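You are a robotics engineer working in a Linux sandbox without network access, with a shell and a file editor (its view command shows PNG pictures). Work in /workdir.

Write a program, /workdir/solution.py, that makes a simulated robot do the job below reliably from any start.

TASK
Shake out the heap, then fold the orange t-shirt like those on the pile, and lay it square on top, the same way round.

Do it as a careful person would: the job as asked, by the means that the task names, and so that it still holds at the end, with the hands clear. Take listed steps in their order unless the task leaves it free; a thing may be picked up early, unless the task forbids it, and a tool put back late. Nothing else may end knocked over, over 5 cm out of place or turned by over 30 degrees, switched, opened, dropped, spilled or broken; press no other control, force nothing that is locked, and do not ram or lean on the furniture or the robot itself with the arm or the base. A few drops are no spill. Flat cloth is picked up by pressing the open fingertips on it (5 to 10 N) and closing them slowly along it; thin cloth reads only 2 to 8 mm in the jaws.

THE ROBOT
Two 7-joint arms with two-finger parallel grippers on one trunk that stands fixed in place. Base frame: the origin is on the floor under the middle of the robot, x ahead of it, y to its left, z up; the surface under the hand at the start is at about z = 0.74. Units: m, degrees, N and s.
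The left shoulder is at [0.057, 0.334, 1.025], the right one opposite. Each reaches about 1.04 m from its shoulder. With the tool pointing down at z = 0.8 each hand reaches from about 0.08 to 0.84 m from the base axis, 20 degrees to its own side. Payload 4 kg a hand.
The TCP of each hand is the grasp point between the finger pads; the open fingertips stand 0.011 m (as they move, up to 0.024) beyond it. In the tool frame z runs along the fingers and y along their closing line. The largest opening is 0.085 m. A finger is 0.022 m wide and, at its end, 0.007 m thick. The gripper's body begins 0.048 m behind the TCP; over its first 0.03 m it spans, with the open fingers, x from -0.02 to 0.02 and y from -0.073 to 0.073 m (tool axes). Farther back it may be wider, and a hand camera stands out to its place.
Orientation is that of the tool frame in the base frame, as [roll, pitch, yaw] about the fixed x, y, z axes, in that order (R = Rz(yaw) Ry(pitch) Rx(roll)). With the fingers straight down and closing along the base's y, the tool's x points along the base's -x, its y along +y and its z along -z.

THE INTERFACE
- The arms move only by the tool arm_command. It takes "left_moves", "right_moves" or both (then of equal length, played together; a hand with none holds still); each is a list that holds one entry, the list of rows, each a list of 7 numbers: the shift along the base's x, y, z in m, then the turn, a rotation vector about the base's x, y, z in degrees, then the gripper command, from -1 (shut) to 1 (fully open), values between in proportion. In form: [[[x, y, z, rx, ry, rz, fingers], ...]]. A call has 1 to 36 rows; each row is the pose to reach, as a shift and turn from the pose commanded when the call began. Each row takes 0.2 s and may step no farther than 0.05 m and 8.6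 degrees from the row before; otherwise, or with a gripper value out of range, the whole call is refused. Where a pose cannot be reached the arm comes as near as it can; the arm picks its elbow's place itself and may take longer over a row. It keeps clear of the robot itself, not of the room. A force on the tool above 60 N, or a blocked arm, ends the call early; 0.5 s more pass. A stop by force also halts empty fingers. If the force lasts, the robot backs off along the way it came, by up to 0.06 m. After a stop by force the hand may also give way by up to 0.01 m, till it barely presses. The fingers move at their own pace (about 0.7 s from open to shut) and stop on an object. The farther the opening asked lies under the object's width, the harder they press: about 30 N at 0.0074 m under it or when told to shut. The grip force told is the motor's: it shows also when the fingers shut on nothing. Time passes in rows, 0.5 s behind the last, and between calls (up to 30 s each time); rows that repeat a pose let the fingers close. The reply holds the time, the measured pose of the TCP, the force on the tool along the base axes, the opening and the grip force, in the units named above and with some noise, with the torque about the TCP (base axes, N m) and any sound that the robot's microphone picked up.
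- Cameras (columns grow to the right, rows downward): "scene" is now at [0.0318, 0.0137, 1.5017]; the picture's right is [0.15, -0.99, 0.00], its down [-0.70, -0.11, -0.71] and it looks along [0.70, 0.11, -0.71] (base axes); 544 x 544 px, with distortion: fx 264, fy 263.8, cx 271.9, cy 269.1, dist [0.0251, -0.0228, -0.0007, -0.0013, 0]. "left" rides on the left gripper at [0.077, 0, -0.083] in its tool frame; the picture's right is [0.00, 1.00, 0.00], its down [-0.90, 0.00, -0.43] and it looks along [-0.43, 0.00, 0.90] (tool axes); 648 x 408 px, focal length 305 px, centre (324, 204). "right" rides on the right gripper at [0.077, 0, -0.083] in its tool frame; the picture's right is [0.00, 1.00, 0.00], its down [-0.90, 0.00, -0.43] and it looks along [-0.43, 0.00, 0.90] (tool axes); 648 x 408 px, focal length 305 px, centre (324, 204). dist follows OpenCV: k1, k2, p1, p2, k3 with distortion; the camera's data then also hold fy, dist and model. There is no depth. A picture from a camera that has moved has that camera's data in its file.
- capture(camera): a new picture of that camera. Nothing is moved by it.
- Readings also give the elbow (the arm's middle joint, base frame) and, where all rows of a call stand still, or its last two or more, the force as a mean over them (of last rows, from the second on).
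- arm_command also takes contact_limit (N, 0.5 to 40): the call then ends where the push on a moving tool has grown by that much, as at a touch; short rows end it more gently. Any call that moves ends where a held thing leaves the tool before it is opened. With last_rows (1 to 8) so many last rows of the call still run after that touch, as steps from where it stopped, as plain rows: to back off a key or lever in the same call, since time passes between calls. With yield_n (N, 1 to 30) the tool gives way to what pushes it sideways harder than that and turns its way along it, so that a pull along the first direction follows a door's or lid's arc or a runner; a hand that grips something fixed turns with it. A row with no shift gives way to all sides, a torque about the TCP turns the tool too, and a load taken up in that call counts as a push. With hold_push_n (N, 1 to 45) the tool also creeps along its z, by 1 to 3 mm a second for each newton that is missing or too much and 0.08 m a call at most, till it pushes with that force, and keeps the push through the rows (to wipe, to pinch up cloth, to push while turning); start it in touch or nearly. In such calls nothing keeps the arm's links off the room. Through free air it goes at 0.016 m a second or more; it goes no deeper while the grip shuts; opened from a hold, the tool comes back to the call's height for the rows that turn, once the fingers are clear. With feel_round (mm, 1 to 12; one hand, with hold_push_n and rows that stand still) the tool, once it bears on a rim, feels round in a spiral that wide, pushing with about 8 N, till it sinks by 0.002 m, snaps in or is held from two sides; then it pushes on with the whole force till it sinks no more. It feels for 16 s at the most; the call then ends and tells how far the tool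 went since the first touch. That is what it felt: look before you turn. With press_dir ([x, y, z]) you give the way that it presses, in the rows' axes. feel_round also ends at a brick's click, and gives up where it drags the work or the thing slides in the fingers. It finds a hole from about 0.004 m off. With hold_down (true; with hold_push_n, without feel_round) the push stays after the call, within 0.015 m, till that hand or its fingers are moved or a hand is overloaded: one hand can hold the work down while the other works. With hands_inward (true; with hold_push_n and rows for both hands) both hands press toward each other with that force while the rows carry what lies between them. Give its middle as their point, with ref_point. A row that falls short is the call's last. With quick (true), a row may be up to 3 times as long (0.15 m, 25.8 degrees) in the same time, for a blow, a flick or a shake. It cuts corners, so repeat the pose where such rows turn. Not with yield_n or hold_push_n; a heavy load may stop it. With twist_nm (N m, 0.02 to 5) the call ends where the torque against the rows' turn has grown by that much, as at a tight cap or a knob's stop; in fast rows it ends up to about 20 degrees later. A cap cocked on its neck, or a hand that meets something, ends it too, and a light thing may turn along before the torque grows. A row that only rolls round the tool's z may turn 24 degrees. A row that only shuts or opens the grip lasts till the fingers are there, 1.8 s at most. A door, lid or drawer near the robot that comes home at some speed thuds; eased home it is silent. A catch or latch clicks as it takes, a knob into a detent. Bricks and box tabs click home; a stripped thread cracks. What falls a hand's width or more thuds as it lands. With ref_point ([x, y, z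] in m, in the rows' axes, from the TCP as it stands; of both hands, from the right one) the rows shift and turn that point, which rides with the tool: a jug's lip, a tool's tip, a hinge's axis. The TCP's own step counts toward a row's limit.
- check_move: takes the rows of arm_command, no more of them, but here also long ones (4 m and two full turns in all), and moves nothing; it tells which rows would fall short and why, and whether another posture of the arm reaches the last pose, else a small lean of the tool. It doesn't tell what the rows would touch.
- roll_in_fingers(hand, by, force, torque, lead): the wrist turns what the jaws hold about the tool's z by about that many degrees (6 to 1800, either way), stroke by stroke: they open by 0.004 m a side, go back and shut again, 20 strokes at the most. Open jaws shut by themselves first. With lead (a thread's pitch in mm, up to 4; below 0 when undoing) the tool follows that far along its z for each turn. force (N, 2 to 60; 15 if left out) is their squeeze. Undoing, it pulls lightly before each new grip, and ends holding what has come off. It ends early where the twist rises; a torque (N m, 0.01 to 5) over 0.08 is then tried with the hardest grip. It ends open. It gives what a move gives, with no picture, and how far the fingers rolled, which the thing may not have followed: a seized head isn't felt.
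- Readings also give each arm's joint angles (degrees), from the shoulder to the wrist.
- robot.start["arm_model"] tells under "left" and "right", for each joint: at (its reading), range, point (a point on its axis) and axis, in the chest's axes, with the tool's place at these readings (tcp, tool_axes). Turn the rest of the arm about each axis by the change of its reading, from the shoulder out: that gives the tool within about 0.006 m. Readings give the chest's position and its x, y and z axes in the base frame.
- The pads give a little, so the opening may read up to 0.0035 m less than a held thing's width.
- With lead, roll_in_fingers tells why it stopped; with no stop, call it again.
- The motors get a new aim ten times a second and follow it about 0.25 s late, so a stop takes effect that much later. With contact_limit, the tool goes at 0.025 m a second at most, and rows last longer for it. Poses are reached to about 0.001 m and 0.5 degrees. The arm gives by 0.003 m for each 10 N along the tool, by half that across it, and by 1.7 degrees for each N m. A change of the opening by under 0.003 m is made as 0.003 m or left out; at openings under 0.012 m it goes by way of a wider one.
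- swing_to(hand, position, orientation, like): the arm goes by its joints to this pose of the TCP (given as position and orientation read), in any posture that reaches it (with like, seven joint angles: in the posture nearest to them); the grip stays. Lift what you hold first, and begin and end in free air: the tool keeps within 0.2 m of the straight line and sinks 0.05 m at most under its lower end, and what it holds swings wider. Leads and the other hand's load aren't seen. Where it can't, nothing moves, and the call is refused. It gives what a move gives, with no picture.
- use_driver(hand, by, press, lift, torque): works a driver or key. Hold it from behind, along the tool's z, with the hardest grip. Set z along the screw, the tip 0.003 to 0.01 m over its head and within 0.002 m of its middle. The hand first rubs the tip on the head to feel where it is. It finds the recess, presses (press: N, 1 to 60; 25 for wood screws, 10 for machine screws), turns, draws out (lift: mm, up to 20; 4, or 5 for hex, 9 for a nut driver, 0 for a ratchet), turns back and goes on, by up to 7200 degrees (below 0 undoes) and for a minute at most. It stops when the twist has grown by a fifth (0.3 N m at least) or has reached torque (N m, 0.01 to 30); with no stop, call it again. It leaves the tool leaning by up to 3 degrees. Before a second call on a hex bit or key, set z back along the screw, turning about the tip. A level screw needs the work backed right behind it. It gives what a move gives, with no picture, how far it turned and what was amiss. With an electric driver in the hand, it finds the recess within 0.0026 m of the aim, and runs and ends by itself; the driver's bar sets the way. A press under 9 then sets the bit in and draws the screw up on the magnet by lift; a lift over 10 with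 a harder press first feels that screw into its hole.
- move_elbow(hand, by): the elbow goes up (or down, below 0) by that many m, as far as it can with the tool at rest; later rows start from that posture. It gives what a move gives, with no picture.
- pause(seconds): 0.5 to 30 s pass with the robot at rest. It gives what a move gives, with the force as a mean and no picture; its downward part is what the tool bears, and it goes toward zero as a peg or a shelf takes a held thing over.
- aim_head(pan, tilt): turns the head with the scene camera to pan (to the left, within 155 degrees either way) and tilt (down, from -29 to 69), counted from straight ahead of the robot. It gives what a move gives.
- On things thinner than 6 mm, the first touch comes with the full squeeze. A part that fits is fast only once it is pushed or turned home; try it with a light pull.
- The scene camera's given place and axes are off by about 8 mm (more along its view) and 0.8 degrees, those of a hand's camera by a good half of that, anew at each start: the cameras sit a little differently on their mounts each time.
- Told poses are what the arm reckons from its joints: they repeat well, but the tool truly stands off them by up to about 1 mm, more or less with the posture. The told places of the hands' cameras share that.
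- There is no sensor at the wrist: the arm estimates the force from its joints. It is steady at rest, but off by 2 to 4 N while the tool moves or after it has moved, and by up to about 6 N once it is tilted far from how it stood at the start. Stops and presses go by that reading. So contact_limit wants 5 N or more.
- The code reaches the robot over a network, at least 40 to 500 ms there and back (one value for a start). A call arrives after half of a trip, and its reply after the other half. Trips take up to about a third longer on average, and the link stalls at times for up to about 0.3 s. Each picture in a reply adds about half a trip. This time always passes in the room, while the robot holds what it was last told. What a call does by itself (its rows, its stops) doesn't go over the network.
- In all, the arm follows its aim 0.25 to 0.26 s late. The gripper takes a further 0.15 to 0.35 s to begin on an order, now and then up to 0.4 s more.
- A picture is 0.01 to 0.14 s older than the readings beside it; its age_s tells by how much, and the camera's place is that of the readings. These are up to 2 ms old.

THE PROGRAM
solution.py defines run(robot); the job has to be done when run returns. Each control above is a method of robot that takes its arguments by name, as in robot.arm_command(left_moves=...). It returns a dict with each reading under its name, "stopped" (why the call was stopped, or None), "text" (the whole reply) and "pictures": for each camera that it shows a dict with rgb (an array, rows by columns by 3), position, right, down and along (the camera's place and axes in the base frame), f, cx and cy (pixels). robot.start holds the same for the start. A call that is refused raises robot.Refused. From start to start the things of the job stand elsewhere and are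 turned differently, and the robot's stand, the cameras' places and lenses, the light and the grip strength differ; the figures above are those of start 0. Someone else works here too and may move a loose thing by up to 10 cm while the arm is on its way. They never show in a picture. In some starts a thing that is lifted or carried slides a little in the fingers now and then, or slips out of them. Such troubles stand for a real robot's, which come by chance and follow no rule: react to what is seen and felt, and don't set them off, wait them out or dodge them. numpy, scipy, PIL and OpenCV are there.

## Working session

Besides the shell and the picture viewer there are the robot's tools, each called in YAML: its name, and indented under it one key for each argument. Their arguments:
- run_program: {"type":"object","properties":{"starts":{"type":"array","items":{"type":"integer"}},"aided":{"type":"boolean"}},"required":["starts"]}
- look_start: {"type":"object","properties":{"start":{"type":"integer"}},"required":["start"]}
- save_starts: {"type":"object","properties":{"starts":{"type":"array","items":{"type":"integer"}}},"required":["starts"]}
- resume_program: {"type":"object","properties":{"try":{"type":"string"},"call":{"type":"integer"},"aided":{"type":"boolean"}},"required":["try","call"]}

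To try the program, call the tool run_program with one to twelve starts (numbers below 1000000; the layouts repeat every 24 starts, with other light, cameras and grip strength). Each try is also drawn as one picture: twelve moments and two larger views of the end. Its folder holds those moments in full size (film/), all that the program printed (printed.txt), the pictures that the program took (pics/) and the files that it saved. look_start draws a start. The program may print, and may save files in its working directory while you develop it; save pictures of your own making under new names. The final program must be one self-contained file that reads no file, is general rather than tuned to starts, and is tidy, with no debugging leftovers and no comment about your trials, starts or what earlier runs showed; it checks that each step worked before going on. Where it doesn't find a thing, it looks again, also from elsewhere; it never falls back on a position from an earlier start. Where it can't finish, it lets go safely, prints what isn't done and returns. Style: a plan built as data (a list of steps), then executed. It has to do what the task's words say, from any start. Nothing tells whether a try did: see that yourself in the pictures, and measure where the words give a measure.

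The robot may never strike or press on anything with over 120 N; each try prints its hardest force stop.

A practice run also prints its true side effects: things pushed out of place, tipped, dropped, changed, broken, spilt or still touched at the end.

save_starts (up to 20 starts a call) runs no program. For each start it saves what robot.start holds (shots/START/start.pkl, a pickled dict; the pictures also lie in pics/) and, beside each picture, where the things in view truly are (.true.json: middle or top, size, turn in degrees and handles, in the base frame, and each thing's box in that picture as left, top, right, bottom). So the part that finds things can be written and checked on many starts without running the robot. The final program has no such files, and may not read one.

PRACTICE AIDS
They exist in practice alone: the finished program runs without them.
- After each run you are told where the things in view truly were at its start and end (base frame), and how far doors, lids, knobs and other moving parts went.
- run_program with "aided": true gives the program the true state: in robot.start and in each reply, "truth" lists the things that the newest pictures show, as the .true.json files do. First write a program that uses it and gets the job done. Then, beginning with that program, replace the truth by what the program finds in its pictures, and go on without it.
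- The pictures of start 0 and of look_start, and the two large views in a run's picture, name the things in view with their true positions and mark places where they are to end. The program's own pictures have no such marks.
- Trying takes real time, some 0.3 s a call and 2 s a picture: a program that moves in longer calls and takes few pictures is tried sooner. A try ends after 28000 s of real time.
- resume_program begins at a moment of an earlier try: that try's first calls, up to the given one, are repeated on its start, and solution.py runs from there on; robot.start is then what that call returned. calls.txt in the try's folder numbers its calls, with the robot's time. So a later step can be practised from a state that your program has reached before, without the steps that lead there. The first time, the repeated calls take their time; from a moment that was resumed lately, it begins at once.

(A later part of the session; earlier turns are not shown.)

run_program:
  starts: [51,55,63,71,74,78,81,83,85,89,90,93]

```text
start 51: the program ran to its end; ended at 352 s after 144 calls; force stops 0; side effects: none; picture: runs/022_start51/film.png
truly, at the start (base frame, m): orange t-shirt middle [0.444, -0.013, 0.772], its own corners (two of the hem, then the upper outer ends) [[0.465, -0.071, 0.742], [0.45, 0.004, 0.741], [0.5, 0.085, 0.747], [0.519, -0.008, 0.753]], the middle of its top edge [0.505, 0.092, 0.744], 19% lying open; folded orange t-shirt middle [0.428, 0.317, 0.771], turned -84.0 degrees; folded orange t-shirt middle [0.44, 0.326, 0.75], turned -87.0 degrees; white basket middle [0.72, 0.32, 0.77], turned -90.0 degrees; green towel middle [0.626, -0.498, 0.758], its own corners [[0.532, -0.483, 0.741], [0.551, -0.561, 0.741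], [0.722, -0.48, 0.741], [0.608, -0.357, 0.744]], 31% lying open; light switch rocker middle [0.885, 0.35, 1.193], turned to 7.0 degrees (shut -7.0, open 7.0)
truly, at the end (base frame, m): orange t-shirt middle [0.415, 0.305, 0.797], its own corners (two of the hem, then the upper outer ends) [[0.513, 0.365, 0.788], [0.52, 0.264, 0.789], [0.458, 0.351, 0.803], [0.469, 0.263, 0.817]], the middle of its top edge [0.538, 0.298, 0.783], 27% lying open; folded orange t-shirt middle [0.428, 0.317, 0.771], turned -84.0 degrees; green towel middle [0.626, -0.498, 0.758], its own corners [[0.531, -0.483, 0.741], [0.551, -0.561, 0.741], [0.722, -0.48, 0.741], [0.608, -0.357, 0.744]], 31% lying open; folded orange t-shirt middle [0.44, 0.326, 0.75], turned -87.0 degrees; spare battery middle [0.5, -0.671, 0.769], turned -78.0 degrees; smoke stopper middle [0.585, -0.667, 0.763], turned -86.0 degrees; blue case middle [0.345, -0.615, 0.755], turned -90.0 degrees; white basket middle [0.72, 0.32, 0.77], turned -90.0 degrees; propeller tool middle [0.5, -0.743, 0.765], turned -102.0 degrees; action camera middle [0.585, -0.737, 0.761], turned -94.0 degrees; light switch rocker middle [0.885, 0.35, 1.193], turned to 7.0 degrees (shut -7.0, open 7.0)
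truly, parts that move: light switch rocker turns from -7 (shut) to 7 (open) degrees: 7 at the start, 7 to 7 on the way, 7 at the end
Done: the shirt lies folded on the pile.

start 55: the program ran to its end; ended at 418 s after 172 calls; force stops 0; side effects: none; picture: runs/022_start55/film.png
truly, at the start (base frame, m): orange t-shirt middle [0.628, -0.154, 0.772], its own corners (two of the hem, then the upper outer ends) [[0.654, -0.211, 0.742], [0.633, -0.138, 0.741], [0.677, -0.053, 0.747], [0.703, -0.144, 0.753]], the middle of its top edge [0.681, -0.045, 0.744], 19% lying open; folded orange t-shirt middle [0.48, 0.192, 0.771], turned -93.0 degrees; folded orange t-shirt middle [0.489, 0.192, 0.75], turned -96.0 degrees
truly, at the end (base frame, m): orange t-shirt middle [0.47, 0.187, 0.794], its own corners (two of the hem, then the upper outer ends) [[0.583, 0.228, 0.785], [0.535, 0.111, 0.789], [0.509, 0.222, 0.793], [0.52, 0.141, 0.798]], the middle of its top edge [0.602, 0.184, 0.777], 29% lying open; blue case middle [0.445, -0.765, 0.755], turned -90.0 degrees; green towel middle [0.726, -0.648, 0.758], its own corners [[0.632, -0.633, 0.741], [0.651, -0.711, 0.741], [0.822, -0.63, 0.741], [0.708, -0.507, 0.744]], 31% lying open; spare battery middle [0.6, -0.821, 0.769], turned -78.0 degrees; smoke stopper middle [0.685, -0.817, 0.763], turned -86.0 degrees; propeller tool middle [0.6, -0.893, 0.765], turned -102.0 degrees; action camera middle [0.685, -0.887, 0.761], turned -94.0 degrees
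truly, parts that move: light switch rocker turns from -7 (shut) to 7 (open) degrees: 7 at the start, 7 to 7 on the way, 7 at the end
Setback at 'fold second side': the first side is not folded as it should be.
Done: the shirt lies folded on the pile.

start 63: the program ran to its end; ended at 337 s after 135 calls; force stops 0; side effects: none; picture: runs/022_start63/film.png
truly, at the start (base frame, m): orange t-shirt middle [0.513, -0.071, 0.772], its own corners (two of the hem, then the upper outer ends) [[0.532, -0.13, 0.742], [0.52, -0.055, 0.741], [0.574, 0.024, 0.747], [0.589, -0.07, 0.753]], the middle of its top edge [0.579, 0.032, 0.744], 19% lying open; folded orange t-shirt middle [0.432, 0.255, 0.771], turned -78.0 degrees; folded orange t-shirt middle [0.443, 0.268, 0.75], turned -81.0 degrees; white basket middle [0.72, 0.27, 0.77], turned -90.0 degrees; light switch rocker middle [0.885, 0.3, 1.193], turned to 7.0 degrees (shut -7.0, open 7.0); green towel middle [0.626, -0.548, 0.758], its own corners [[0.532, -0.533, 0.741], [0.551, -0.611, 0.741], [0.722, -0.53, 0.741], [0.608, -0.407, 0.744]], 31% lying open
truly, at the end (base frame, m): orange t-shirt middle [0.409, 0.252, 0.795], its own corners (two of the hem, then the upper outer ends) [[0.496, 0.329, 0.796], [0.524, 0.219, 0.789], [0.452, 0.279, 0.786], [0.449, 0.238, 0.795]], the middle of its top edge [0.537, 0.272, 0.783], 29% lying open; green towel middle [0.626, -0.548, 0.758], its own corners [[0.531, -0.533, 0.741], [0.551, -0.611, 0.741], [0.722, -0.53, 0.741], [0.608, -0.407, 0.744]], 31% lying open; folded orange t-shirt middle [0.432, 0.255, 0.771], turned -78.0 degrees; spare battery middle [0.5, -0.721, 0.769], turned -78.0 degrees; folded orange t-shirt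 middle [0.443, 0.268, 0.75], turned -81.0 degrees; smoke stopper middle [0.585, -0.717, 0.763], turned -86.0 degrees; blue case middle [0.345, -0.665, 0.755], turned -90.0 degrees; propeller tool middle [0.5, -0.793, 0.765], turned -102.0 degrees; action camera middle [0.585, -0.787, 0.761], turned -94.0 degrees; white basket middle [0.72, 0.27, 0.77], turned -90.0 degrees; light switch rocker middle [0.885, 0.3, 1.193], turned to 7.0 degrees (shut -7.0, open 7.0)
truly, parts that move: light switch rocker turns from -7 (shut) to 7 (open) degrees: 7 at the start, 7 to 7 on the way, 7 at the end
Done: the shirt lies folded on the pile.

start 71: the program ran to its end; ended at 374 s after 143 calls; force stops 0; side effects: none; picture: runs/022_start71/film.png
truly, at the start (base frame, m): orange t-shirt middle [0.463, -0.119, 0.772], its own corners (two of the hem, then the upper outer ends) [[0.494, -0.172, 0.742], [0.466, -0.102, 0.741], [0.5, -0.013, 0.747], [0.536, -0.101, 0.753]], the middle of its top edge [0.503, -0.004, 0.744], 19% lying open; folded orange t-shirt middle [0.396, 0.221, 0.771], turned -97.0 degrees; folded orange t-shirt middle [0.405, 0.217, 0.75], turned -100.0 degrees
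truly, at the end (base frame, m): orange t-shirt middle [0.371, 0.225, 0.793], its own corners (two of the hem, then the upper outer ends) [[0.515, 0.281, 0.802], [0.501, 0.134, 0.79], [0.401, 0.256, 0.79], [0.372, 0.187, 0.801]], the middle of its top edge [0.481, 0.216, 0.791], 29% lying open; green towel middle [0.626, -0.598, 0.758], its own corners [[0.531, -0.583, 0.741], [0.551, -0.661, 0.741], [0.722, -0.58, 0.741], [0.608, -0.457, 0.744]], 31% lying open; spare battery middle [0.5, -0.771, 0.769], turned -78.0 degrees; smoke stopper middle [0.585, -0.767, 0.763], turned -86.0 degrees; folded orange t-shirt middle [0.396, 0.221, 0.771], turned -97.0 degrees; folded orange t-shirt middle [0.405, 0.217, 0.75], turned -100.0 degrees; blue case middle [0.345, -0.715, 0.755], turned -90.0 degrees; propeller tool middle [0.5, -0.843, 0.765], turned -102.0 degrees; action camera middle [0.585, -0.837, 0.761], turned -94.0 degrees; white basket middle [0.72, 0.22, 0.77], turned -90.0 degrees; door lever middle [0.922, 0.612, 1.021], turned to -0.0 degrees (shut 0.0, open 40.0)
truly, parts that move: light switch rocker turns from -7 (shut) to 7 (open) degrees: 7 at the start, 7 to 7 on the way, 7 at the end; door lever turns from 0 (shut) to 40 (open) degrees: -0 at the start, -0 to -0 on the way, -0 at the end
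Setback at 'inspect': the shirt does not lie neatly on the pile.
Not done: inspect (the shirt does not lie neatly on the pile).

start 74: the program ran to its end; ended at 329 s after 123 calls; force stops 0; side effects: none; picture: runs/022_start74/film.png
truly, at the start (base frame, m): orange t-shirt middle [0.573, -0.111, 0.772], its own corners (two of the hem, then the upper outer ends) [[0.595, -0.168, 0.742], [0.579, -0.094, 0.741], [0.628, -0.012, 0.747], [0.649, -0.105, 0.753]], the middle of its top edge [0.633, -0.005, 0.744], 19% lying open; folded orange t-shirt middle [0.465, 0.232, 0.771], turned -101.0 degrees; folded orange t-shirt middle [0.474, 0.228, 0.75], turned -104.0 degrees
truly, at the end (base frame, m): orange t-shirt middle [0.451, 0.237, 0.796], its own corners (two of the hem, then the upper outer ends) [[0.568, 0.275, 0.792], [0.517, 0.161, 0.786], [0.491, 0.257, 0.796], [0.5, 0.213, 0.803]], the middle of its top edge [0.573, 0.199, 0.783], 29% lying open; green towel middle [0.676, -0.598, 0.758], its own corners [[0.582, -0.583, 0.741], [0.601, -0.661, 0.741], [0.772, -0.58, 0.741], [0.658, -0.457, 0.744]], 31% lying open; folded orange t-shirt middle [0.465, 0.232, 0.771], turned -101.0 degrees; spare battery middle [0.55, -0.771, 0.769], turned -78.0 degrees; folded orange t-shirt middle [0.474, 0.228, 0.75], turned -104.0 degrees; blue case middle [0.395, -0.715, 0.755], turned -90.0 degrees; smoke stopper middle [0.635, -0.767, 0.763], turned -86.0 degrees; propeller tool middle [0.55, -0.843, 0.765], turned -102.0 degrees; action camera middle [0.635, -0.837, 0.761], turned -94.0 degrees; white basket middle [0.77, 0.22, 0.77], turned -90.0 degrees
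truly, parts that move: light switch rocker turns from -7 (shut) to 7 (open) degrees: 7 at the start, 7 to 7 on the way, 7 at the end
Done: the shirt lies folded on the pile.

start 78: the program ran to its end; ended at 458 s after 168 calls; force stops 0; side effects: none; picture: runs/022_start78/film.png
truly, at the start (base frame, m): orange t-shirt middle [0.548, 0.036, 0.772], its own corners (two of the hem, then the upper outer ends) [[0.567, -0.023, 0.742], [0.554, 0.052, 0.741], [0.607, 0.132, 0.747], [0.623, 0.038, 0.753]], the middle of its top edge [0.612, 0.139, 0.744], 19% lying open; folded orange t-shirt middle [0.515, 0.321, 0.771], turned -93.0 degrees; folded orange t-shirt middle [0.524, 0.321, 0.75], turned -95.0 degrees
truly, at the end (base frame, m): orange t-shirt middle [0.502, 0.309, 0.796], its own corners (two of the hem, then the upper outer ends) [[0.61, 0.354, 0.783], [0.595, 0.253, 0.801], [0.549, 0.339, 0.792], [0.546, 0.269, 0.806]], the middle of its top edge [0.623, 0.309, 0.784], 27% lying open; folded orange t-shirt middle [0.515, 0.321, 0.771], turned -93.0 degrees; folded orange t-shirt middle [0.524, 0.321, 0.75], turned -95.0 degrees; blue case middle [0.445, -0.615, 0.755], turned -90.0 degrees; green towel middle [0.726, -0.498, 0.758], its own corners [[0.631, -0.483, 0.741], [0.65, -0.561, 0.741], [0.821, -0.481, 0.741], [0.707, -0.357, 0.744]], 31% lying open; spare battery middle [0.6, -0.671, 0.769], turned -78.0 degrees; smoke stopper middle [0.685, -0.667, 0.763], turned -86.0 degrees; propeller tool middle [0.6, -0.743, 0.765], turned -102.0 degrees; action camera middle [0.685, -0.737, 0.761], turned -94.0 degrees; white basket middle [0.82, 0.32, 0.77], turned -90.0 degrees
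truly, parts that move: light switch rocker turns from -7 (shut) to 7 (open) degrees: 7 at the start, 7 to 7 on the way, 7 at the end
Done: the shirt lies folded on the pile.

start 81: the program ran to its end; ended at 308 s after 124 calls; force stops 0; side effects: none; picture: runs/022_start81/film.png
truly, at the start (base frame, m): orange t-shirt middle [0.459, 0.018, 0.772], its own corners (two of the hem, then the upper outer ends) [[0.491, -0.035, 0.742], [0.462, 0.035, 0.741], [0.495, 0.124, 0.747], [0.532, 0.037, 0.753]], the middle of its top edge [0.498, 0.133, 0.744], 19% lying open; folded orange t-shirt middle [0.449, 0.339, 0.771], turned -99.0 degrees; folded orange t-shirt middle [0.458, 0.334, 0.75], turned -101.0 degrees; white basket middle [0.77, 0.32, 0.77], turned -90.0 degrees
truly, at the end (base frame, m): orange t-shirt middle [0.425, 0.339, 0.794], its own corners (two of the hem, then the upper outer ends) [[0.554, 0.362, 0.786], [0.528, 0.265, 0.792], [0.441, 0.36, 0.789], [0.462, 0.311, 0.801]], the middle of its top edge [0.543, 0.327, 0.786], 27% lying open; folded orange t-shirt middle [0.449, 0.339, 0.771], turned -99.0 degrees; folded orange t-shirt middle [0.458, 0.334, 0.75], turned -101.0 degrees; green towel middle [0.676, -0.498, 0.758], its own corners [[0.581, -0.483, 0.741], [0.6, -0.561, 0.741], [0.771, -0.481, 0.741], [0.657, -0.357, 0.744]], 31% lying open; spare battery middle [0.55, -0.671, 0.769], turned -78.0 degrees; blue case middle [0.395, -0.615, 0.755], turned -90.0 degrees; smoke stopper middle [0.635, -0.667, 0.763], turned -86.0 degrees; propeller tool middle [0.55, -0.743, 0.765], turned -102.0 degrees; white basket middle [0.77, 0.32, 0.77], turned -90.0 degrees; action camera middle [0.635,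 -0.737, 0.761], turned -94.0 degrees
truly, parts that move: light switch rocker turns from -7 (shut) to 7 (open) degrees: 7 at the start, 7 to 7 on the way, 7 at the end
Done: the shirt lies folded on the pile.

start 83: the program ran to its end; ended at 320 s after 122 calls; force stops 0; side effects: none; picture: runs/022_start83/film.png
truly, at the start (base frame, m): orange t-shirt middle [0.595, -0.015, 0.772], its own corners (two of the hem, then the upper outer ends) [[0.627, -0.068, 0.742], [0.598, 0.002, 0.741], [0.631, 0.092, 0.747], [0.668, 0.004, 0.753]], the middle of its top edge [0.634, 0.1, 0.744], 19% lying open; folded orange t-shirt middle [0.53, 0.339, 0.771], turned -96.0 degrees; folded orange t-shirt middle [0.54, 0.336, 0.75], turned -99.0 degrees; white basket middle [0.82, 0.32, 0.77], turned -90.0 degrees
truly, at the end (base frame, m): orange t-shirt middle [0.508, 0.342, 0.795], its own corners (two of the hem, then the upper outer ends) [[0.624, 0.398, 0.783], [0.571, 0.245, 0.786], [0.538, 0.345, 0.794], [0.571, 0.318, 0.794]], the middle of its top edge [0.635, 0.319, 0.783], 30% lying open; folded orange t-shirt middle [0.53, 0.339, 0.771], turned -96.0 degrees; folded orange t-shirt middle [0.54, 0.336, 0.75], turned -99.0 degrees; blue case middle [0.445, -0.615, 0.755], turned -90.0 degrees; green towel middle [0.726, -0.498, 0.758], its own corners [[0.632, -0.483, 0.741], [0.651, -0.561, 0.741], [0.822, -0.48, 0.741], [0.708, -0.357, 0.744]], 31% lying open; spare battery middle [0.6, -0.671, 0.769], turned -78.0 degrees; smoke stopper middle [0.685, -0.667, 0.763], turned -86.0 degrees; propeller tool middle [0.6, -0.743, 0.765], turned -102.0 degrees; action camera middle [0.685, -0.737, 0.761], turned -94.0 degrees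; white basket middle [0.82, 0.32, 0.77], turned -90.0 degrees
truly, parts that move: light switch rocker turns from -7 (shut) to 7 (open) degrees: 7 at the start, 7 to 7 on the way, 7 at the end
Done: the shirt lies folded on the pile.

start 85: the program ran to its end; ended at 519 s after 207 calls; force stops 0; side effects: none; picture: runs/022_start85/film.png
truly, at the start (base frame, m): orange t-shirt middle [0.571, -0.15, 0.772], its own corners (two of the hem, then the upper outer ends) [[0.617, -0.191, 0.742], [0.569, -0.132, 0.741], [0.575, -0.037, 0.747], [0.635, -0.11, 0.753]], the middle of its top edge [0.576, -0.028, 0.744], 19% lying open; folded orange t-shirt middle [0.514, 0.192, 0.771], turned -96.0 degrees; folded orange t-shirt middle [0.523, 0.19, 0.75], turned -99.0 degrees
truly, at the end (base frame, m): orange t-shirt middle [0.577, -0.29, 0.744], its own corners (two of the hem, then the upper outer ends) [[0.403, -0.071, 0.764], [0.681, -0.041, 0.742], [0.848, -0.387, 0.744], [0.352, -0.439, 0.745]], the middle of its top edge [0.594, -0.502, 0.742], 91% lying open; blue case middle [0.495, -0.765, 0.755], turned -90.0 degrees; folded orange t-shirt middle [0.514, 0.192, 0.771], turned -96.0 degrees; folded orange t-shirt middle [0.523, 0.19, 0.75], turned -99.0 degrees; spare battery middle [0.65, -0.821, 0.769], turned -78.0 degrees; green towel middle [0.776, -0.648, 0.758], its own corners [[0.682, -0.633, 0.741], [0.701, -0.711, 0.741], [0.872, -0.63, 0.741], [0.758, -0.507, 0.744]], 31% lying open; smoke stopper middle [0.735, -0.817, 0.763], turned -86.0 degrees; propeller tool middle [0.65, -0.893, 0.765], turned -102.0 degrees
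truly, parts that move: light switch rocker turns from -7 (shut) to 7 (open) degrees: 7 at the start, 7 to 7 on the way, 7 at the end
Setback at 'open out': the cloth lies out of reach.
Setback at 'pick up': the cloth lies out of reach.
Setback at 'pick up': the cloth lies out of reach.
Setback at 'pick up': the cloth lies out of reach.
Setback at 'pick up': the cloth lies out of reach.
Setback at 'pick up': the cloth lies out of reach.
Setback at 'pick up': the cloth lies out of reach.
Setback at 'pick up': the cloth lies out of reach.
Setback at 'pick up': the cloth lies out of reach.
Setback at 'open out': the shirt did not come to lie flat.
Not done: open out, fold first side, fold second side, fold in half, stack, inspect (the shirt did not come to lie flat).

start 89: the program ran to its end; ended at 455 s after 169 calls; force stops 0; side effects: none; picture: runs/022_start89/film.png
truly, at the start (base frame, m): orange t-shirt middle [0.678, -0.117, 0.772], its own corners (two of the hem, then the upper outer ends) [[0.717, -0.164, 0.742], [0.678, -0.099, 0.741], [0.698, -0.006, 0.747], [0.747, -0.087, 0.753]], the middle of its top edge [0.7, 0.003, 0.744], 19% lying open; folded orange t-shirt middle [0.528, 0.221, 0.771], turned -97.0 degrees; folded orange t-shirt middle [0.538, 0.218, 0.75], turned -100.0 degrees; white basket middle [0.87, 0.22, 0.77], turned -90.0 degrees
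truly, at the end (base frame, m): orange t-shirt middle [0.507, 0.21, 0.794], its own corners (two of the hem, then the upper outer ends) [[0.615, 0.263, 0.787], [0.576, 0.127, 0.783], [0.54, 0.223, 0.787], [0.56, 0.186, 0.805]], the middle of its top edge [0.639, 0.191, 0.783], 30% lying open; folded orange t-shirt middle [0.528, 0.221, 0.771], turned -97.0 degrees; blue case middle [0.495, -0.715, 0.755], turned -90.0 degrees; folded orange t-shirt middle [0.538, 0.218, 0.75], turned -100.0 degrees; spare battery middle [0.65, -0.771, 0.769], turned -78.0 degrees; green towel middle [0.776, -0.598, 0.758], its own corners [[0.682, -0.583, 0.741], [0.701, -0.661, 0.741], [0.872, -0.58, 0.741], [0.758, -0.457, 0.744]], 31% lying open; smoke stopper middle [0.735, -0.767, 0.763], turned -86.0 degrees; propeller tool middle [0.65, -0.843, 0.765], turned -102.0 degrees
truly, parts that move: light switch rocker turns from -7 (shut) to 7 (open) degrees: 7 at the start, 7 to 7 on the way, 7 at the end
Done: the shirt lies folded on the pile.

start 90: the program ran to its end; ended at 437 s after 149 calls; force stops 0; side effects: none; picture: runs/022_start90/film.png
truly, at the start (base frame, m): orange t-shirt middle [0.51, 0.0, 0.772], its own corners (two of the hem, then the upper outer ends) [[0.555, -0.042, 0.742], [0.509, 0.018, 0.741], [0.517, 0.112, 0.747], [0.576, 0.038, 0.753]], the middle of its top edge [0.518, 0.122, 0.744], 19% lying open; folded orange t-shirt middle [0.461, 0.267, 0.771], turned -94.0 degrees; folded orange t-shirt middle [0.47, 0.267, 0.75], turned -96.0 degrees; white basket middle [0.77, 0.27, 0.77], turned -90.0 degrees
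truly, at the end (base frame, m): orange t-shirt middle [0.446, 0.273, 0.794], its own corners (two of the hem, then the upper outer ends) [[0.544, 0.335, 0.788], [0.562, 0.202, 0.785], [0.478, 0.304, 0.789], [0.492, 0.247, 0.799]], the middle of its top edge [0.57, 0.265, 0.783], 29% lying open; folded orange t-shirt middle [0.461, 0.268, 0.771], turned -94.0 degrees; green towel middle [0.676, -0.548, 0.758], its own corners [[0.582, -0.533, 0.741], [0.601, -0.611, 0.741], [0.772, -0.53, 0.741], [0.658, -0.407, 0.744]], 31% lying open; folded orange t-shirt middle [0.47, 0.267, 0.75], turned -96.0 degrees; spare battery middle [0.55, -0.721, 0.769], turned -78.0 degrees; blue case middle [0.395, -0.665, 0.755], turned -90.0 degrees; smoke stopper middle [0.635, -0.717, 0.763], turned -86.0 degrees; propeller tool middle [0.55, -0.793, 0.765], turned -102.0 degrees; action camera middle [0.635, -0.787, 0.761], turned -94.0 degrees; white basket middle [0.77, 0.27, 0.77], turned -90.0 degrees
truly, parts that move: light switch rocker turns from -7 (shut) to 7 (open) degrees: 7 at the start, 7 to 7 on the way, 7 at the end
Setback at 'open out': the left hand fell short.
Setback at 'open out': the left hand fell short.
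Done: the shirt lies folded on the pile.

start 93: the program ran to its end; ended at 327 s after 122 calls; force stops 0; side effects: none; picture: runs/022_start93/film.png
truly, at the start (base frame, m): orange t-shirt middle [0.614, -0.018, 0.772], its own corners (two of the hem, then the upper outer ends) [[0.662, -0.056, 0.742], [0.61, -0.001, 0.741], [0.609, 0.094, 0.747], [0.675, 0.026, 0.753]], the middle of its top edge [0.609, 0.104, 0.744], 19% lying open; folded orange t-shirt middle [0.566, 0.328, 0.771], turned -84.0 degrees; folded orange t-shirt middle [0.578, 0.337, 0.75], turned -86.0 degrees
truly, at the end (base frame, m): orange t-shirt middle [0.548, 0.326, 0.795], its own corners (two of the hem, then the upper outer ends) [[0.648, 0.424, 0.791], [0.642, 0.278, 0.792], [0.573, 0.348, 0.791], [0.602, 0.297, 0.808]], the middle of its top edge [0.672, 0.342, 0.783], 29% lying open; folded orange t-shirt middle [0.566, 0.328, 0.771], turned -84.0 degrees; folded orange t-shirt middle [0.578, 0.337, 0.75], turned -86.0 degrees; blue case middle [0.495, -0.615, 0.755], turned -90.0 degrees; spare battery middle [0.65, -0.671, 0.769], turned -78.0 degrees; green towel middle [0.776, -0.498, 0.758], its own corners [[0.681, -0.483, 0.741], [0.7, -0.561, 0.741], [0.871, -0.481, 0.741], [0.757, -0.357, 0.744]], 31% lying open; smoke stopper middle [0.735, -0.667, 0.763], turned -86.0 degrees; propeller tool middle [0.65, -0.743, 0.765], turned -102.0 degrees
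truly, parts that move: light switch rocker turns from -7 (shut) to 7 (open) degrees: 7 at the start, 7 to 7 on the way, 7 at the end
Done: the shirt lies folded on the pile.
```

```bash
cd /workdir; time python /tmp/rp.py '022_*' /tmp/R22.pkl; cat /tmp/fin.py; cat /tmp/fs.py; python /tmp/fin.py /tmp/R22.pkl
```

```text
/workdir/runs/022_start51 601 0.194 -0.128 -0.335 16
/workdir/runs/022_start55 869 0.29 -0.276 -0.358 22
/workdir/runs/022_start63 637 0.196 -0.191 -0.325 18
/workdir/runs/022_start71 571 0.198 -0.236 -0.337 18
/workdir/runs/022_start74 768 0.244 -0.224 -0.334 14
/workdir/runs/022_start78 1346 0.288 -0.124 -0.332 21
/workdir/runs/022_start81 581 0.242 -0.132 -0.348 14
/workdir/runs/022_start83 1054 0.294 -0.124 -0.344 14
/workdir/runs/022_start85 1030 0.338 -0.268 -0.345 36
/workdir/runs/022_start89 1551 0.34 -0.221 -0.325 18
/workdir/runs/022_start90 780 0.244 -0.168 -0.328 19
/workdir/runs/022_start93 1446 0.334 -0.132 -0.348 14
import sys; sys.path.insert(0,'/workdir')
from ld import *
R=pickle.load(open(sys.argv[1],'rb')); ims=[]
for name,(J,M) in R.items():
    if 'Done' not in open(f'/workdir/runs/{name}/printed.txt').read().strip().split('\n')[-1][:5]: continue
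    m=M[-1]; p=dict(remounted(load(m['file']),J['mounts']['left']),camera='left'); b=J['pile']; pile=Box(b['centre'],b['up'],b['width'],b['length'])
    x=[x for x in patches(top_view(p,PILE_HEIGHT+0.012),least=0.02,sever=0.006) if pile.outside(x.centre)<0][0]; box=fit_box(x,pile.up); chest=np.median(x.print_points(),axis=0)
    ref=Box(pile.centre,pile.up,0.215,0.244)
    print(name,f"t{m['t']:.0f} d{np.round([(box.centre-pile.centre)@pile.up,(box.centre-pile.centre)@pile.left],3)} turn{heading(box.up)-heading(pile.up):.1f} {box.width:.3f}x{box.length:.3f} own out{box.outside(x.outline).max():.3f} out of true-size pile{ref.outside(x.outline).max():.3f} print{np.round([(chest-box.centre)@box.up,(chest-box.centre)@box.left],3)}")
    c=pile.centre; xr=(c[0]-.18,c[0]+.18); yr=(c[1]-.18,c[1]+.18); r=0.00075; im=ortho(p,0.793,xr,yr,r)
    im=np.uint8(np.clip(im*(200/np.percentile(im[...,0],85)),0,255)); px=lambda q:(int((yr[1]-q[1])/r),int((xr[1]-q[0])/r))
    cv2.polylines(im,[np.int32([px(q) for q in ref.corners()[[0,1,3,2]]])],True,(0,255,255),1); ims.append(lab(im,name))
save('/workdir/view/a.png',tile(ims,4))
import sys; sys.path.insert(0,'/workdir')
from ld import *
R=pickle.load(open(sys.argv[1],'rb')); ims=[]
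for run in sys.argv[2].split(','):
    J,M=[v for k,v in R.items() if k.endswith('start'+run)][0]
    for m,z in zip(M[-7:-2],(0.745,0.746,0.748,0.748,0.752)):
        p=dict(remounted(load(m['file']),J['mounts']['scene']),camera='scene')
        xr=(J['near']-0.07,J['near']+0.40); yr=(J['middle']-.3,J['middle']+.34); r=0.0016
        im=ortho(p,z,xr,yr,r); im=np.uint8(np.clip(im*(200/np.percentile(im[...,0],90)),0,255)); ims.append(lab(im,f"{run}#{m['call']}"))
save('/workdir/view/a.png',tile(ims,5))
022_start51 t350 d[-0.003 -0.005] turn1.2 0.198x0.236 own out0.011 out of true-size pile0.006 print[-0.022 -0.   ]
022_start55 t416 d[0.003 0.002] turn1.1 0.207x0.244 own out0.005 out of true-size pile0.008 print[-0.012  0.014]
022_start63 t335 d[-0.006  0.003] turn0.3 0.208x0.243 own out0.006 out of true-size pile0.010 print[-0.032 -0.004]
022_start74 t326 d[-0.001  0.009] turn1.3 0.218x0.243 own out0.008 out of true-size pile0.016 print[-0.021 -0.005]
022_start78 t455 d[-0.001 -0.003] turn0.3 0.203x0.238 own out0.012 out of true-size pile0.008 print[-0.02   0.015]
022_start81 t305 d[-0.006  0.003] turn0.9 0.209x0.242 own out0.011 out of true-size pile0.012 print[-0.034  0.009]
022_start83 t318 d[-0.006  0.006] turn-0.9 0.221x0.247 own out0.009 out of true-size pile0.017 print[-0.024  0.005]
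022_start89 t452 d[-0.002 -0.005] turn1.0 0.219x0.244 own out0.012 out of true-size pile0.012 print[-0.024  0.02 ]
022_start90 t434 d[-0.002  0.006] turn3.7 0.217x0.240 own out0.009 out of true-size pile0.017 print[-0.029 -0.004]
022_start93 t325 d[-0.004  0.002] turn1.6 0.214x0.250 own out0.011 out of true-size pile0.012 print[-0.018  0.003]
real	0m25.927s
user	0m33.245s
sys	0m2.514s
```

View /workdir/view/a.png

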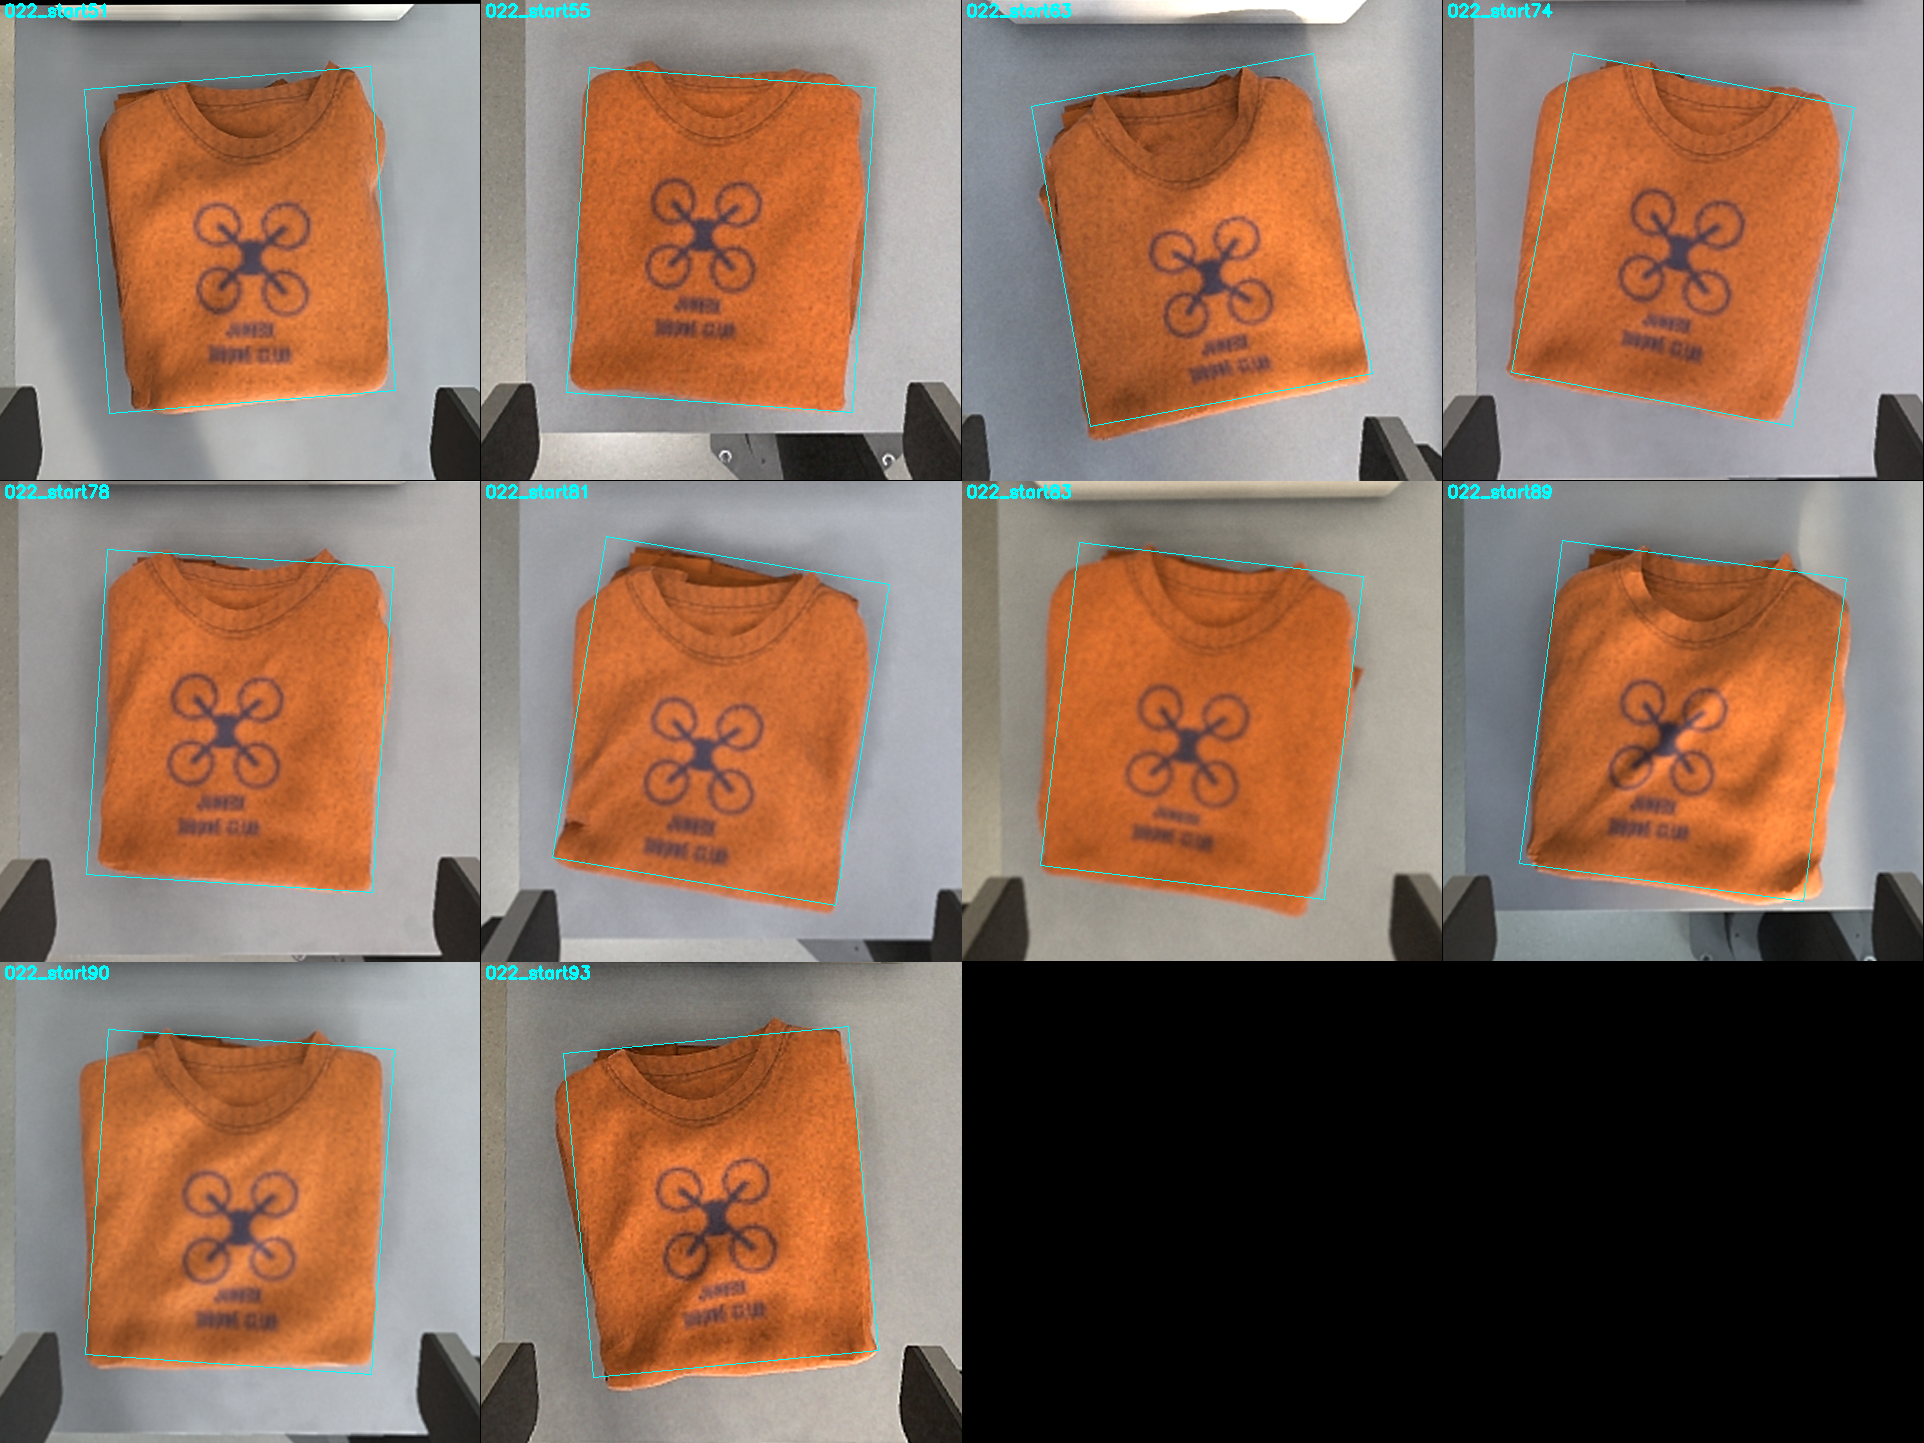

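```bash
cd /workdir; python /tmp/rv.py /tmp/R22.pkl 85,90,89,78,55 None 0.003; cp view/a.png view/b.png; python /tmp/fs.py /tmp/R22.pkl 71,89,81,63; cat runs/022_start85/calls.txt | sed -n 60,210p | awk '{printf "%s:%s:%s ", $1,$2,substr($4,1,4)}'
```

```text
85#60 148s a0.055 up96 - T  [] 
85#68 165s a0.055 up0 - T  [] 
85#76 182s a0.055 up-72 - T  [] 
85#84 200s a0.055 up0 - T  [] 
85#92 217s a0.055 up-72 - T  [] 
85#100 235s a0.055 up-72 - T  [] 
85#108 252s a0.055 up0 - T  [] 
85#116 269s a0.055 up0 - T  [] 
85#124 287s a0.055 up-72 - T  [] 
85#147 353s a0.085 up-126 - T (retrail) [] 
85#171 411s a0.098 up42 - TOP  ['TOP'] 
85#181 443s a0.117 up-174 - HEM  ['HEM'] 
85#193 479s a0.158 up6 P SLV  ['SLV', 'TOP', 'SLV', 'TOP'] 
85#204 514s a0.163 up-84 - SIDE  ['SIDE', 'TOP', 'SIDE', 'HEM', 'TOP'] 
90#57 160s a0.114 up96 - HEM  ['HEM'] 
90#64 182s a0.114 up96 - HEM  ['HEM'] 
90#87 249s a0.117 up-174 - HEM  ['HEM'] 
90#98 283s a0.153 up-6 - SLV  ['SLV', 'TOP', 'SLV', 'TOP'] 
90#109 320s a0.174 up-78 P CREASE  ['CREASE', 'SIDE', 'TOP', 'SIDE', 'HEM', 'TOP']    seam 0.002 0.470 0.197 0.183 0.160
90#120 353s a0.140 up-90 - SIDE  ['SIDE', 'TOP', 'SIDE', 'HEM', 'TOP'] 
90#127 373s a0.099 up-90 - T  [] 
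90#131 383s a0.081 up0 - T  ['TOP'] 
90#136 398s a0.051 up-96 - T  [] 
89#62 156s a0.130 up180 P HEM  ['HEM'] 
89#73 187s a0.138 up0 - SLV  ['SLV', 'SLV'] 
89#84 221s a0.144 up-72 P SIDE  ['SIDE', 'TOP', 'SIDE', 'TOP']    seam 0.019 0.404 0.221 0.175 0.147
89#95 253s a0.155 up-78 - SIDE  ['SIDE', 'TOP', 'SIDE', 'HEM', 'TOP'] 
89#107 287s a0.160 up-78 P SIDE  ['SIDE', 'TOP', 'SIDE', 'HEM', 'TOP']    seam 0.003 0.481 0.135 0.128 0.141
89#118 319s a0.156 up-90 - SIDE  ['SIDE', 'TOP', 'SIDE', 'HEM', 'TOP'] 
89#130 352s a0.159 up-78 P SIDE  ['SIDE', 'TOP', 'SIDE', 'HEM', 'TOP']    seam 0.004 0.479 0.137 0.117 0.141
89#141 381s a0.137 up-90 - HEM  ['SIDE', 'TOP', 'SIDE', 'HEM', 'TOP'] 
89#148 399s a0.100 up-84 - SIDE  ['SIDE'] 
89#152 409s a0.075 up-120 - SIDE  ['SIDE'] 
89#157 422s a0.053 up-96 - T  [] 
78#74 185s a0.098 up-36 - TOP  ['TOP'] 
78#84 215s a0.129 up180 - HEM  ['HEM'] 
78#95 248s a0.156 up-6 - SLV  ['SLV', 'TOP', 'SLV', 'TOP'] 
78#106 284s a0.160 up-78 P SIDE  ['SIDE', 'TOP', 'SIDE', 'HEM', 'TOP']    seam 0.006 0.412 0.210 0.179 0.104
78#118 319s a0.167 up-84 - SIDE  ['SIDE', 'TOP', 'SIDE', 'HEM', 'TOP'] 
78#129 351s a0.163 up-84 P CREASE  ['CREASE', 'SIDE', 'TOP', 'SIDE', 'HEM', 'TOP']    seam 0.005 0.471 0.184 0.161 0.137
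78#140 384s a0.138 up-90 - SIDE  ['SIDE', 'TOP', 'SIDE', 'HEM', 'TOP'] 
78#147 402s a0.096 up-84 - T  [] 
78#151 412s a0.086 up-114 - T  ['SIDE'] 
78#156 425s a0.050 up-96 - T  [] 
55#75 168s a0.093 up-30 - TOP  ['TOP'] 
55#85 197s a0.136 up180 - HEM  ['HEM'] 
55#96 228s a0.158 up6 - SLV  ['SLV', 'TOP', 'SLV', 'TOP'] 
55#107 260s a0.164 up-84 P CREASE  ['CREASE', 'SIDE', 'TOP', 'SIDE', 'HEM', 'TOP']    seam 0.007 0.453 0.202 0.178 0.147
55#118 288s a0.137 up-90 - SIDE  ['SIDE', 'TOP', 'SIDE', 'HEM', 'TOP'] 
55#122 293s a0.137 up-90 - SIDE  ['SIDE', 'TOP', 'SIDE', 'HEM', 'TOP'] 
55#133 322s a0.168 up-84 P CREASE  ['CREASE', 'SIDE', 'TOP', 'SIDE', 'HEM', 'TOP']    seam 0.008 0.480 0.139 0.135 0.136
55#144 351s a0.140 up-90 - SIDE  ['SIDE', 'TOP', 'SIDE', 'HEM', 'TOP'] 
55#151 368s a0.098 up-90 - T  [] 
55#155 377s a0.071 up102 - T  [] 
55#160 389s a0.052 up-96 - T  [] 
60:147.5:capt 61:149.0:arm_ 62:154.0:arm_ 63:154.3:capt 64:156.0:arm_ 65:156.9:arm_ 66:162.8:swin 67:164.5:arm_ 68:164.8:capt 69:166.2:arm_ 70:171.2:arm_ 71:171.5:capt 72:173.3:arm_ 73:174.2:arm_ 74:180.1:swin 75:181.8:arm_ 76:182.1:capt 77:183.7:arm_ 78:188.7:arm_ 79:189.1:capt 80:190.8:arm_ 81:191.8:arm_ 82:197.6:swin 83:199.3:arm_ 84:199.6:capt 85:201.1:arm_ 86:206.0:arm_ 87:206.4:capt 88:208.1:arm_ 89:209.2:arm_ 90:215.2:swin 91:216.9:arm_ 92:217.2:capt 93:218.7:arm_ 94:223.6:arm_ 95:223.9:capt 96:225.7:arm_ 97:226.7:arm_ 98:232.6:swin 99:234.4:arm_ 100:234.8:capt 101:236.2:arm_ 102:241.2:arm_ 103:241.5:capt 104:243.2:arm_ 105:244.2:arm_ 106:250.1:swin 107:251.8:arm_ 108:252.1:capt 109:253.7:arm_ 110:258.6:arm_ 111:258.9:capt 112:260.6:arm_ 113:261.6:arm_ 114:267.4:swin 115:269.1:arm_ 116:269.4:capt 117:270.9:arm_ 118:275.9:arm_ 119:276.3:capt 120:278.1:arm_ 121:279.1:arm_ 122:285.1:swin 123:286.8:arm_ 124:287.1:capt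 125:288.6:arm_ 126:290.6:arm_ 127:290.9:capt 128:294.3:arm_ 129:297.3:arm_ 130:301.7:arm_ 131:305.6:arm_ 132:307.1:paus 133:311.3:arm_ 134:311.7:capt 135:316.0:arm_ 136:316.3:capt 137:321.1:arm_ 138:326.9:arm_ 139:330.8:arm_ 140:334.6:arm_ 141:338.2:arm_ 142:340.6:arm_ 143:345.0:arm_ 144:346.4:arm_ 145:348.6:arm_ 146:352.6:arm_ 147:352.9:capt 148:353.5:capt 149:355.0:arm_ 150:359.2:arm_ 151:359.5:capt 152:361.9:arm_ 153:363.5:arm_ 154:367.1:arm_ 155:370.5:arm_ 156:372.0:paus 157:376.2:arm_ 158:376.5:capt 159:378.9:arm_ 160:379.3:capt 161:383.5:arm_ 162:385.0:arm_ 163:388.8:arm_ 164:392.6:arm_ 165:394.1:arm_ 166:396.3:arm_ 167:401.5:arm_ 168:403.7:arm_ 169:406.0:arm_ 170:410.4:arm_ 171:410.8:capt 172:415.3:arm_ 173:417.0:arm_ 174:422.2:arm_ 175:425.9:arm_ 176:428.3:arm_ 177:433.6:arm_ 178:435.2:arm_ 179:437.7:arm_ 180:442.3:arm_ 181:442.6:capt 182:447.8:arm_ 183:449.4:arm_ 184:454.0:arm_ 185:457.9:arm_ 186:459.3:arm_ 187:461.7:arm_ 188:466.7:arm_ 189:468.2:arm_ 190:470.4:arm_ 191:475.0:arm_ 192:478.4:swin 193:478.6:capt 194:483.7:arm_ 195:485.9:arm_ 196:491.2:arm_ 197:495.1:arm_ 198:496.5:arm_ 199:499.1:arm_ 200:504.9:arm_ 201:506.6:arm_ 202:508.7:arm_ 203:514.2:arm_ 204:514.5:capt 205:516.4:arm_ 206:517.3:arm_ 207:519.0:arm_ 
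```

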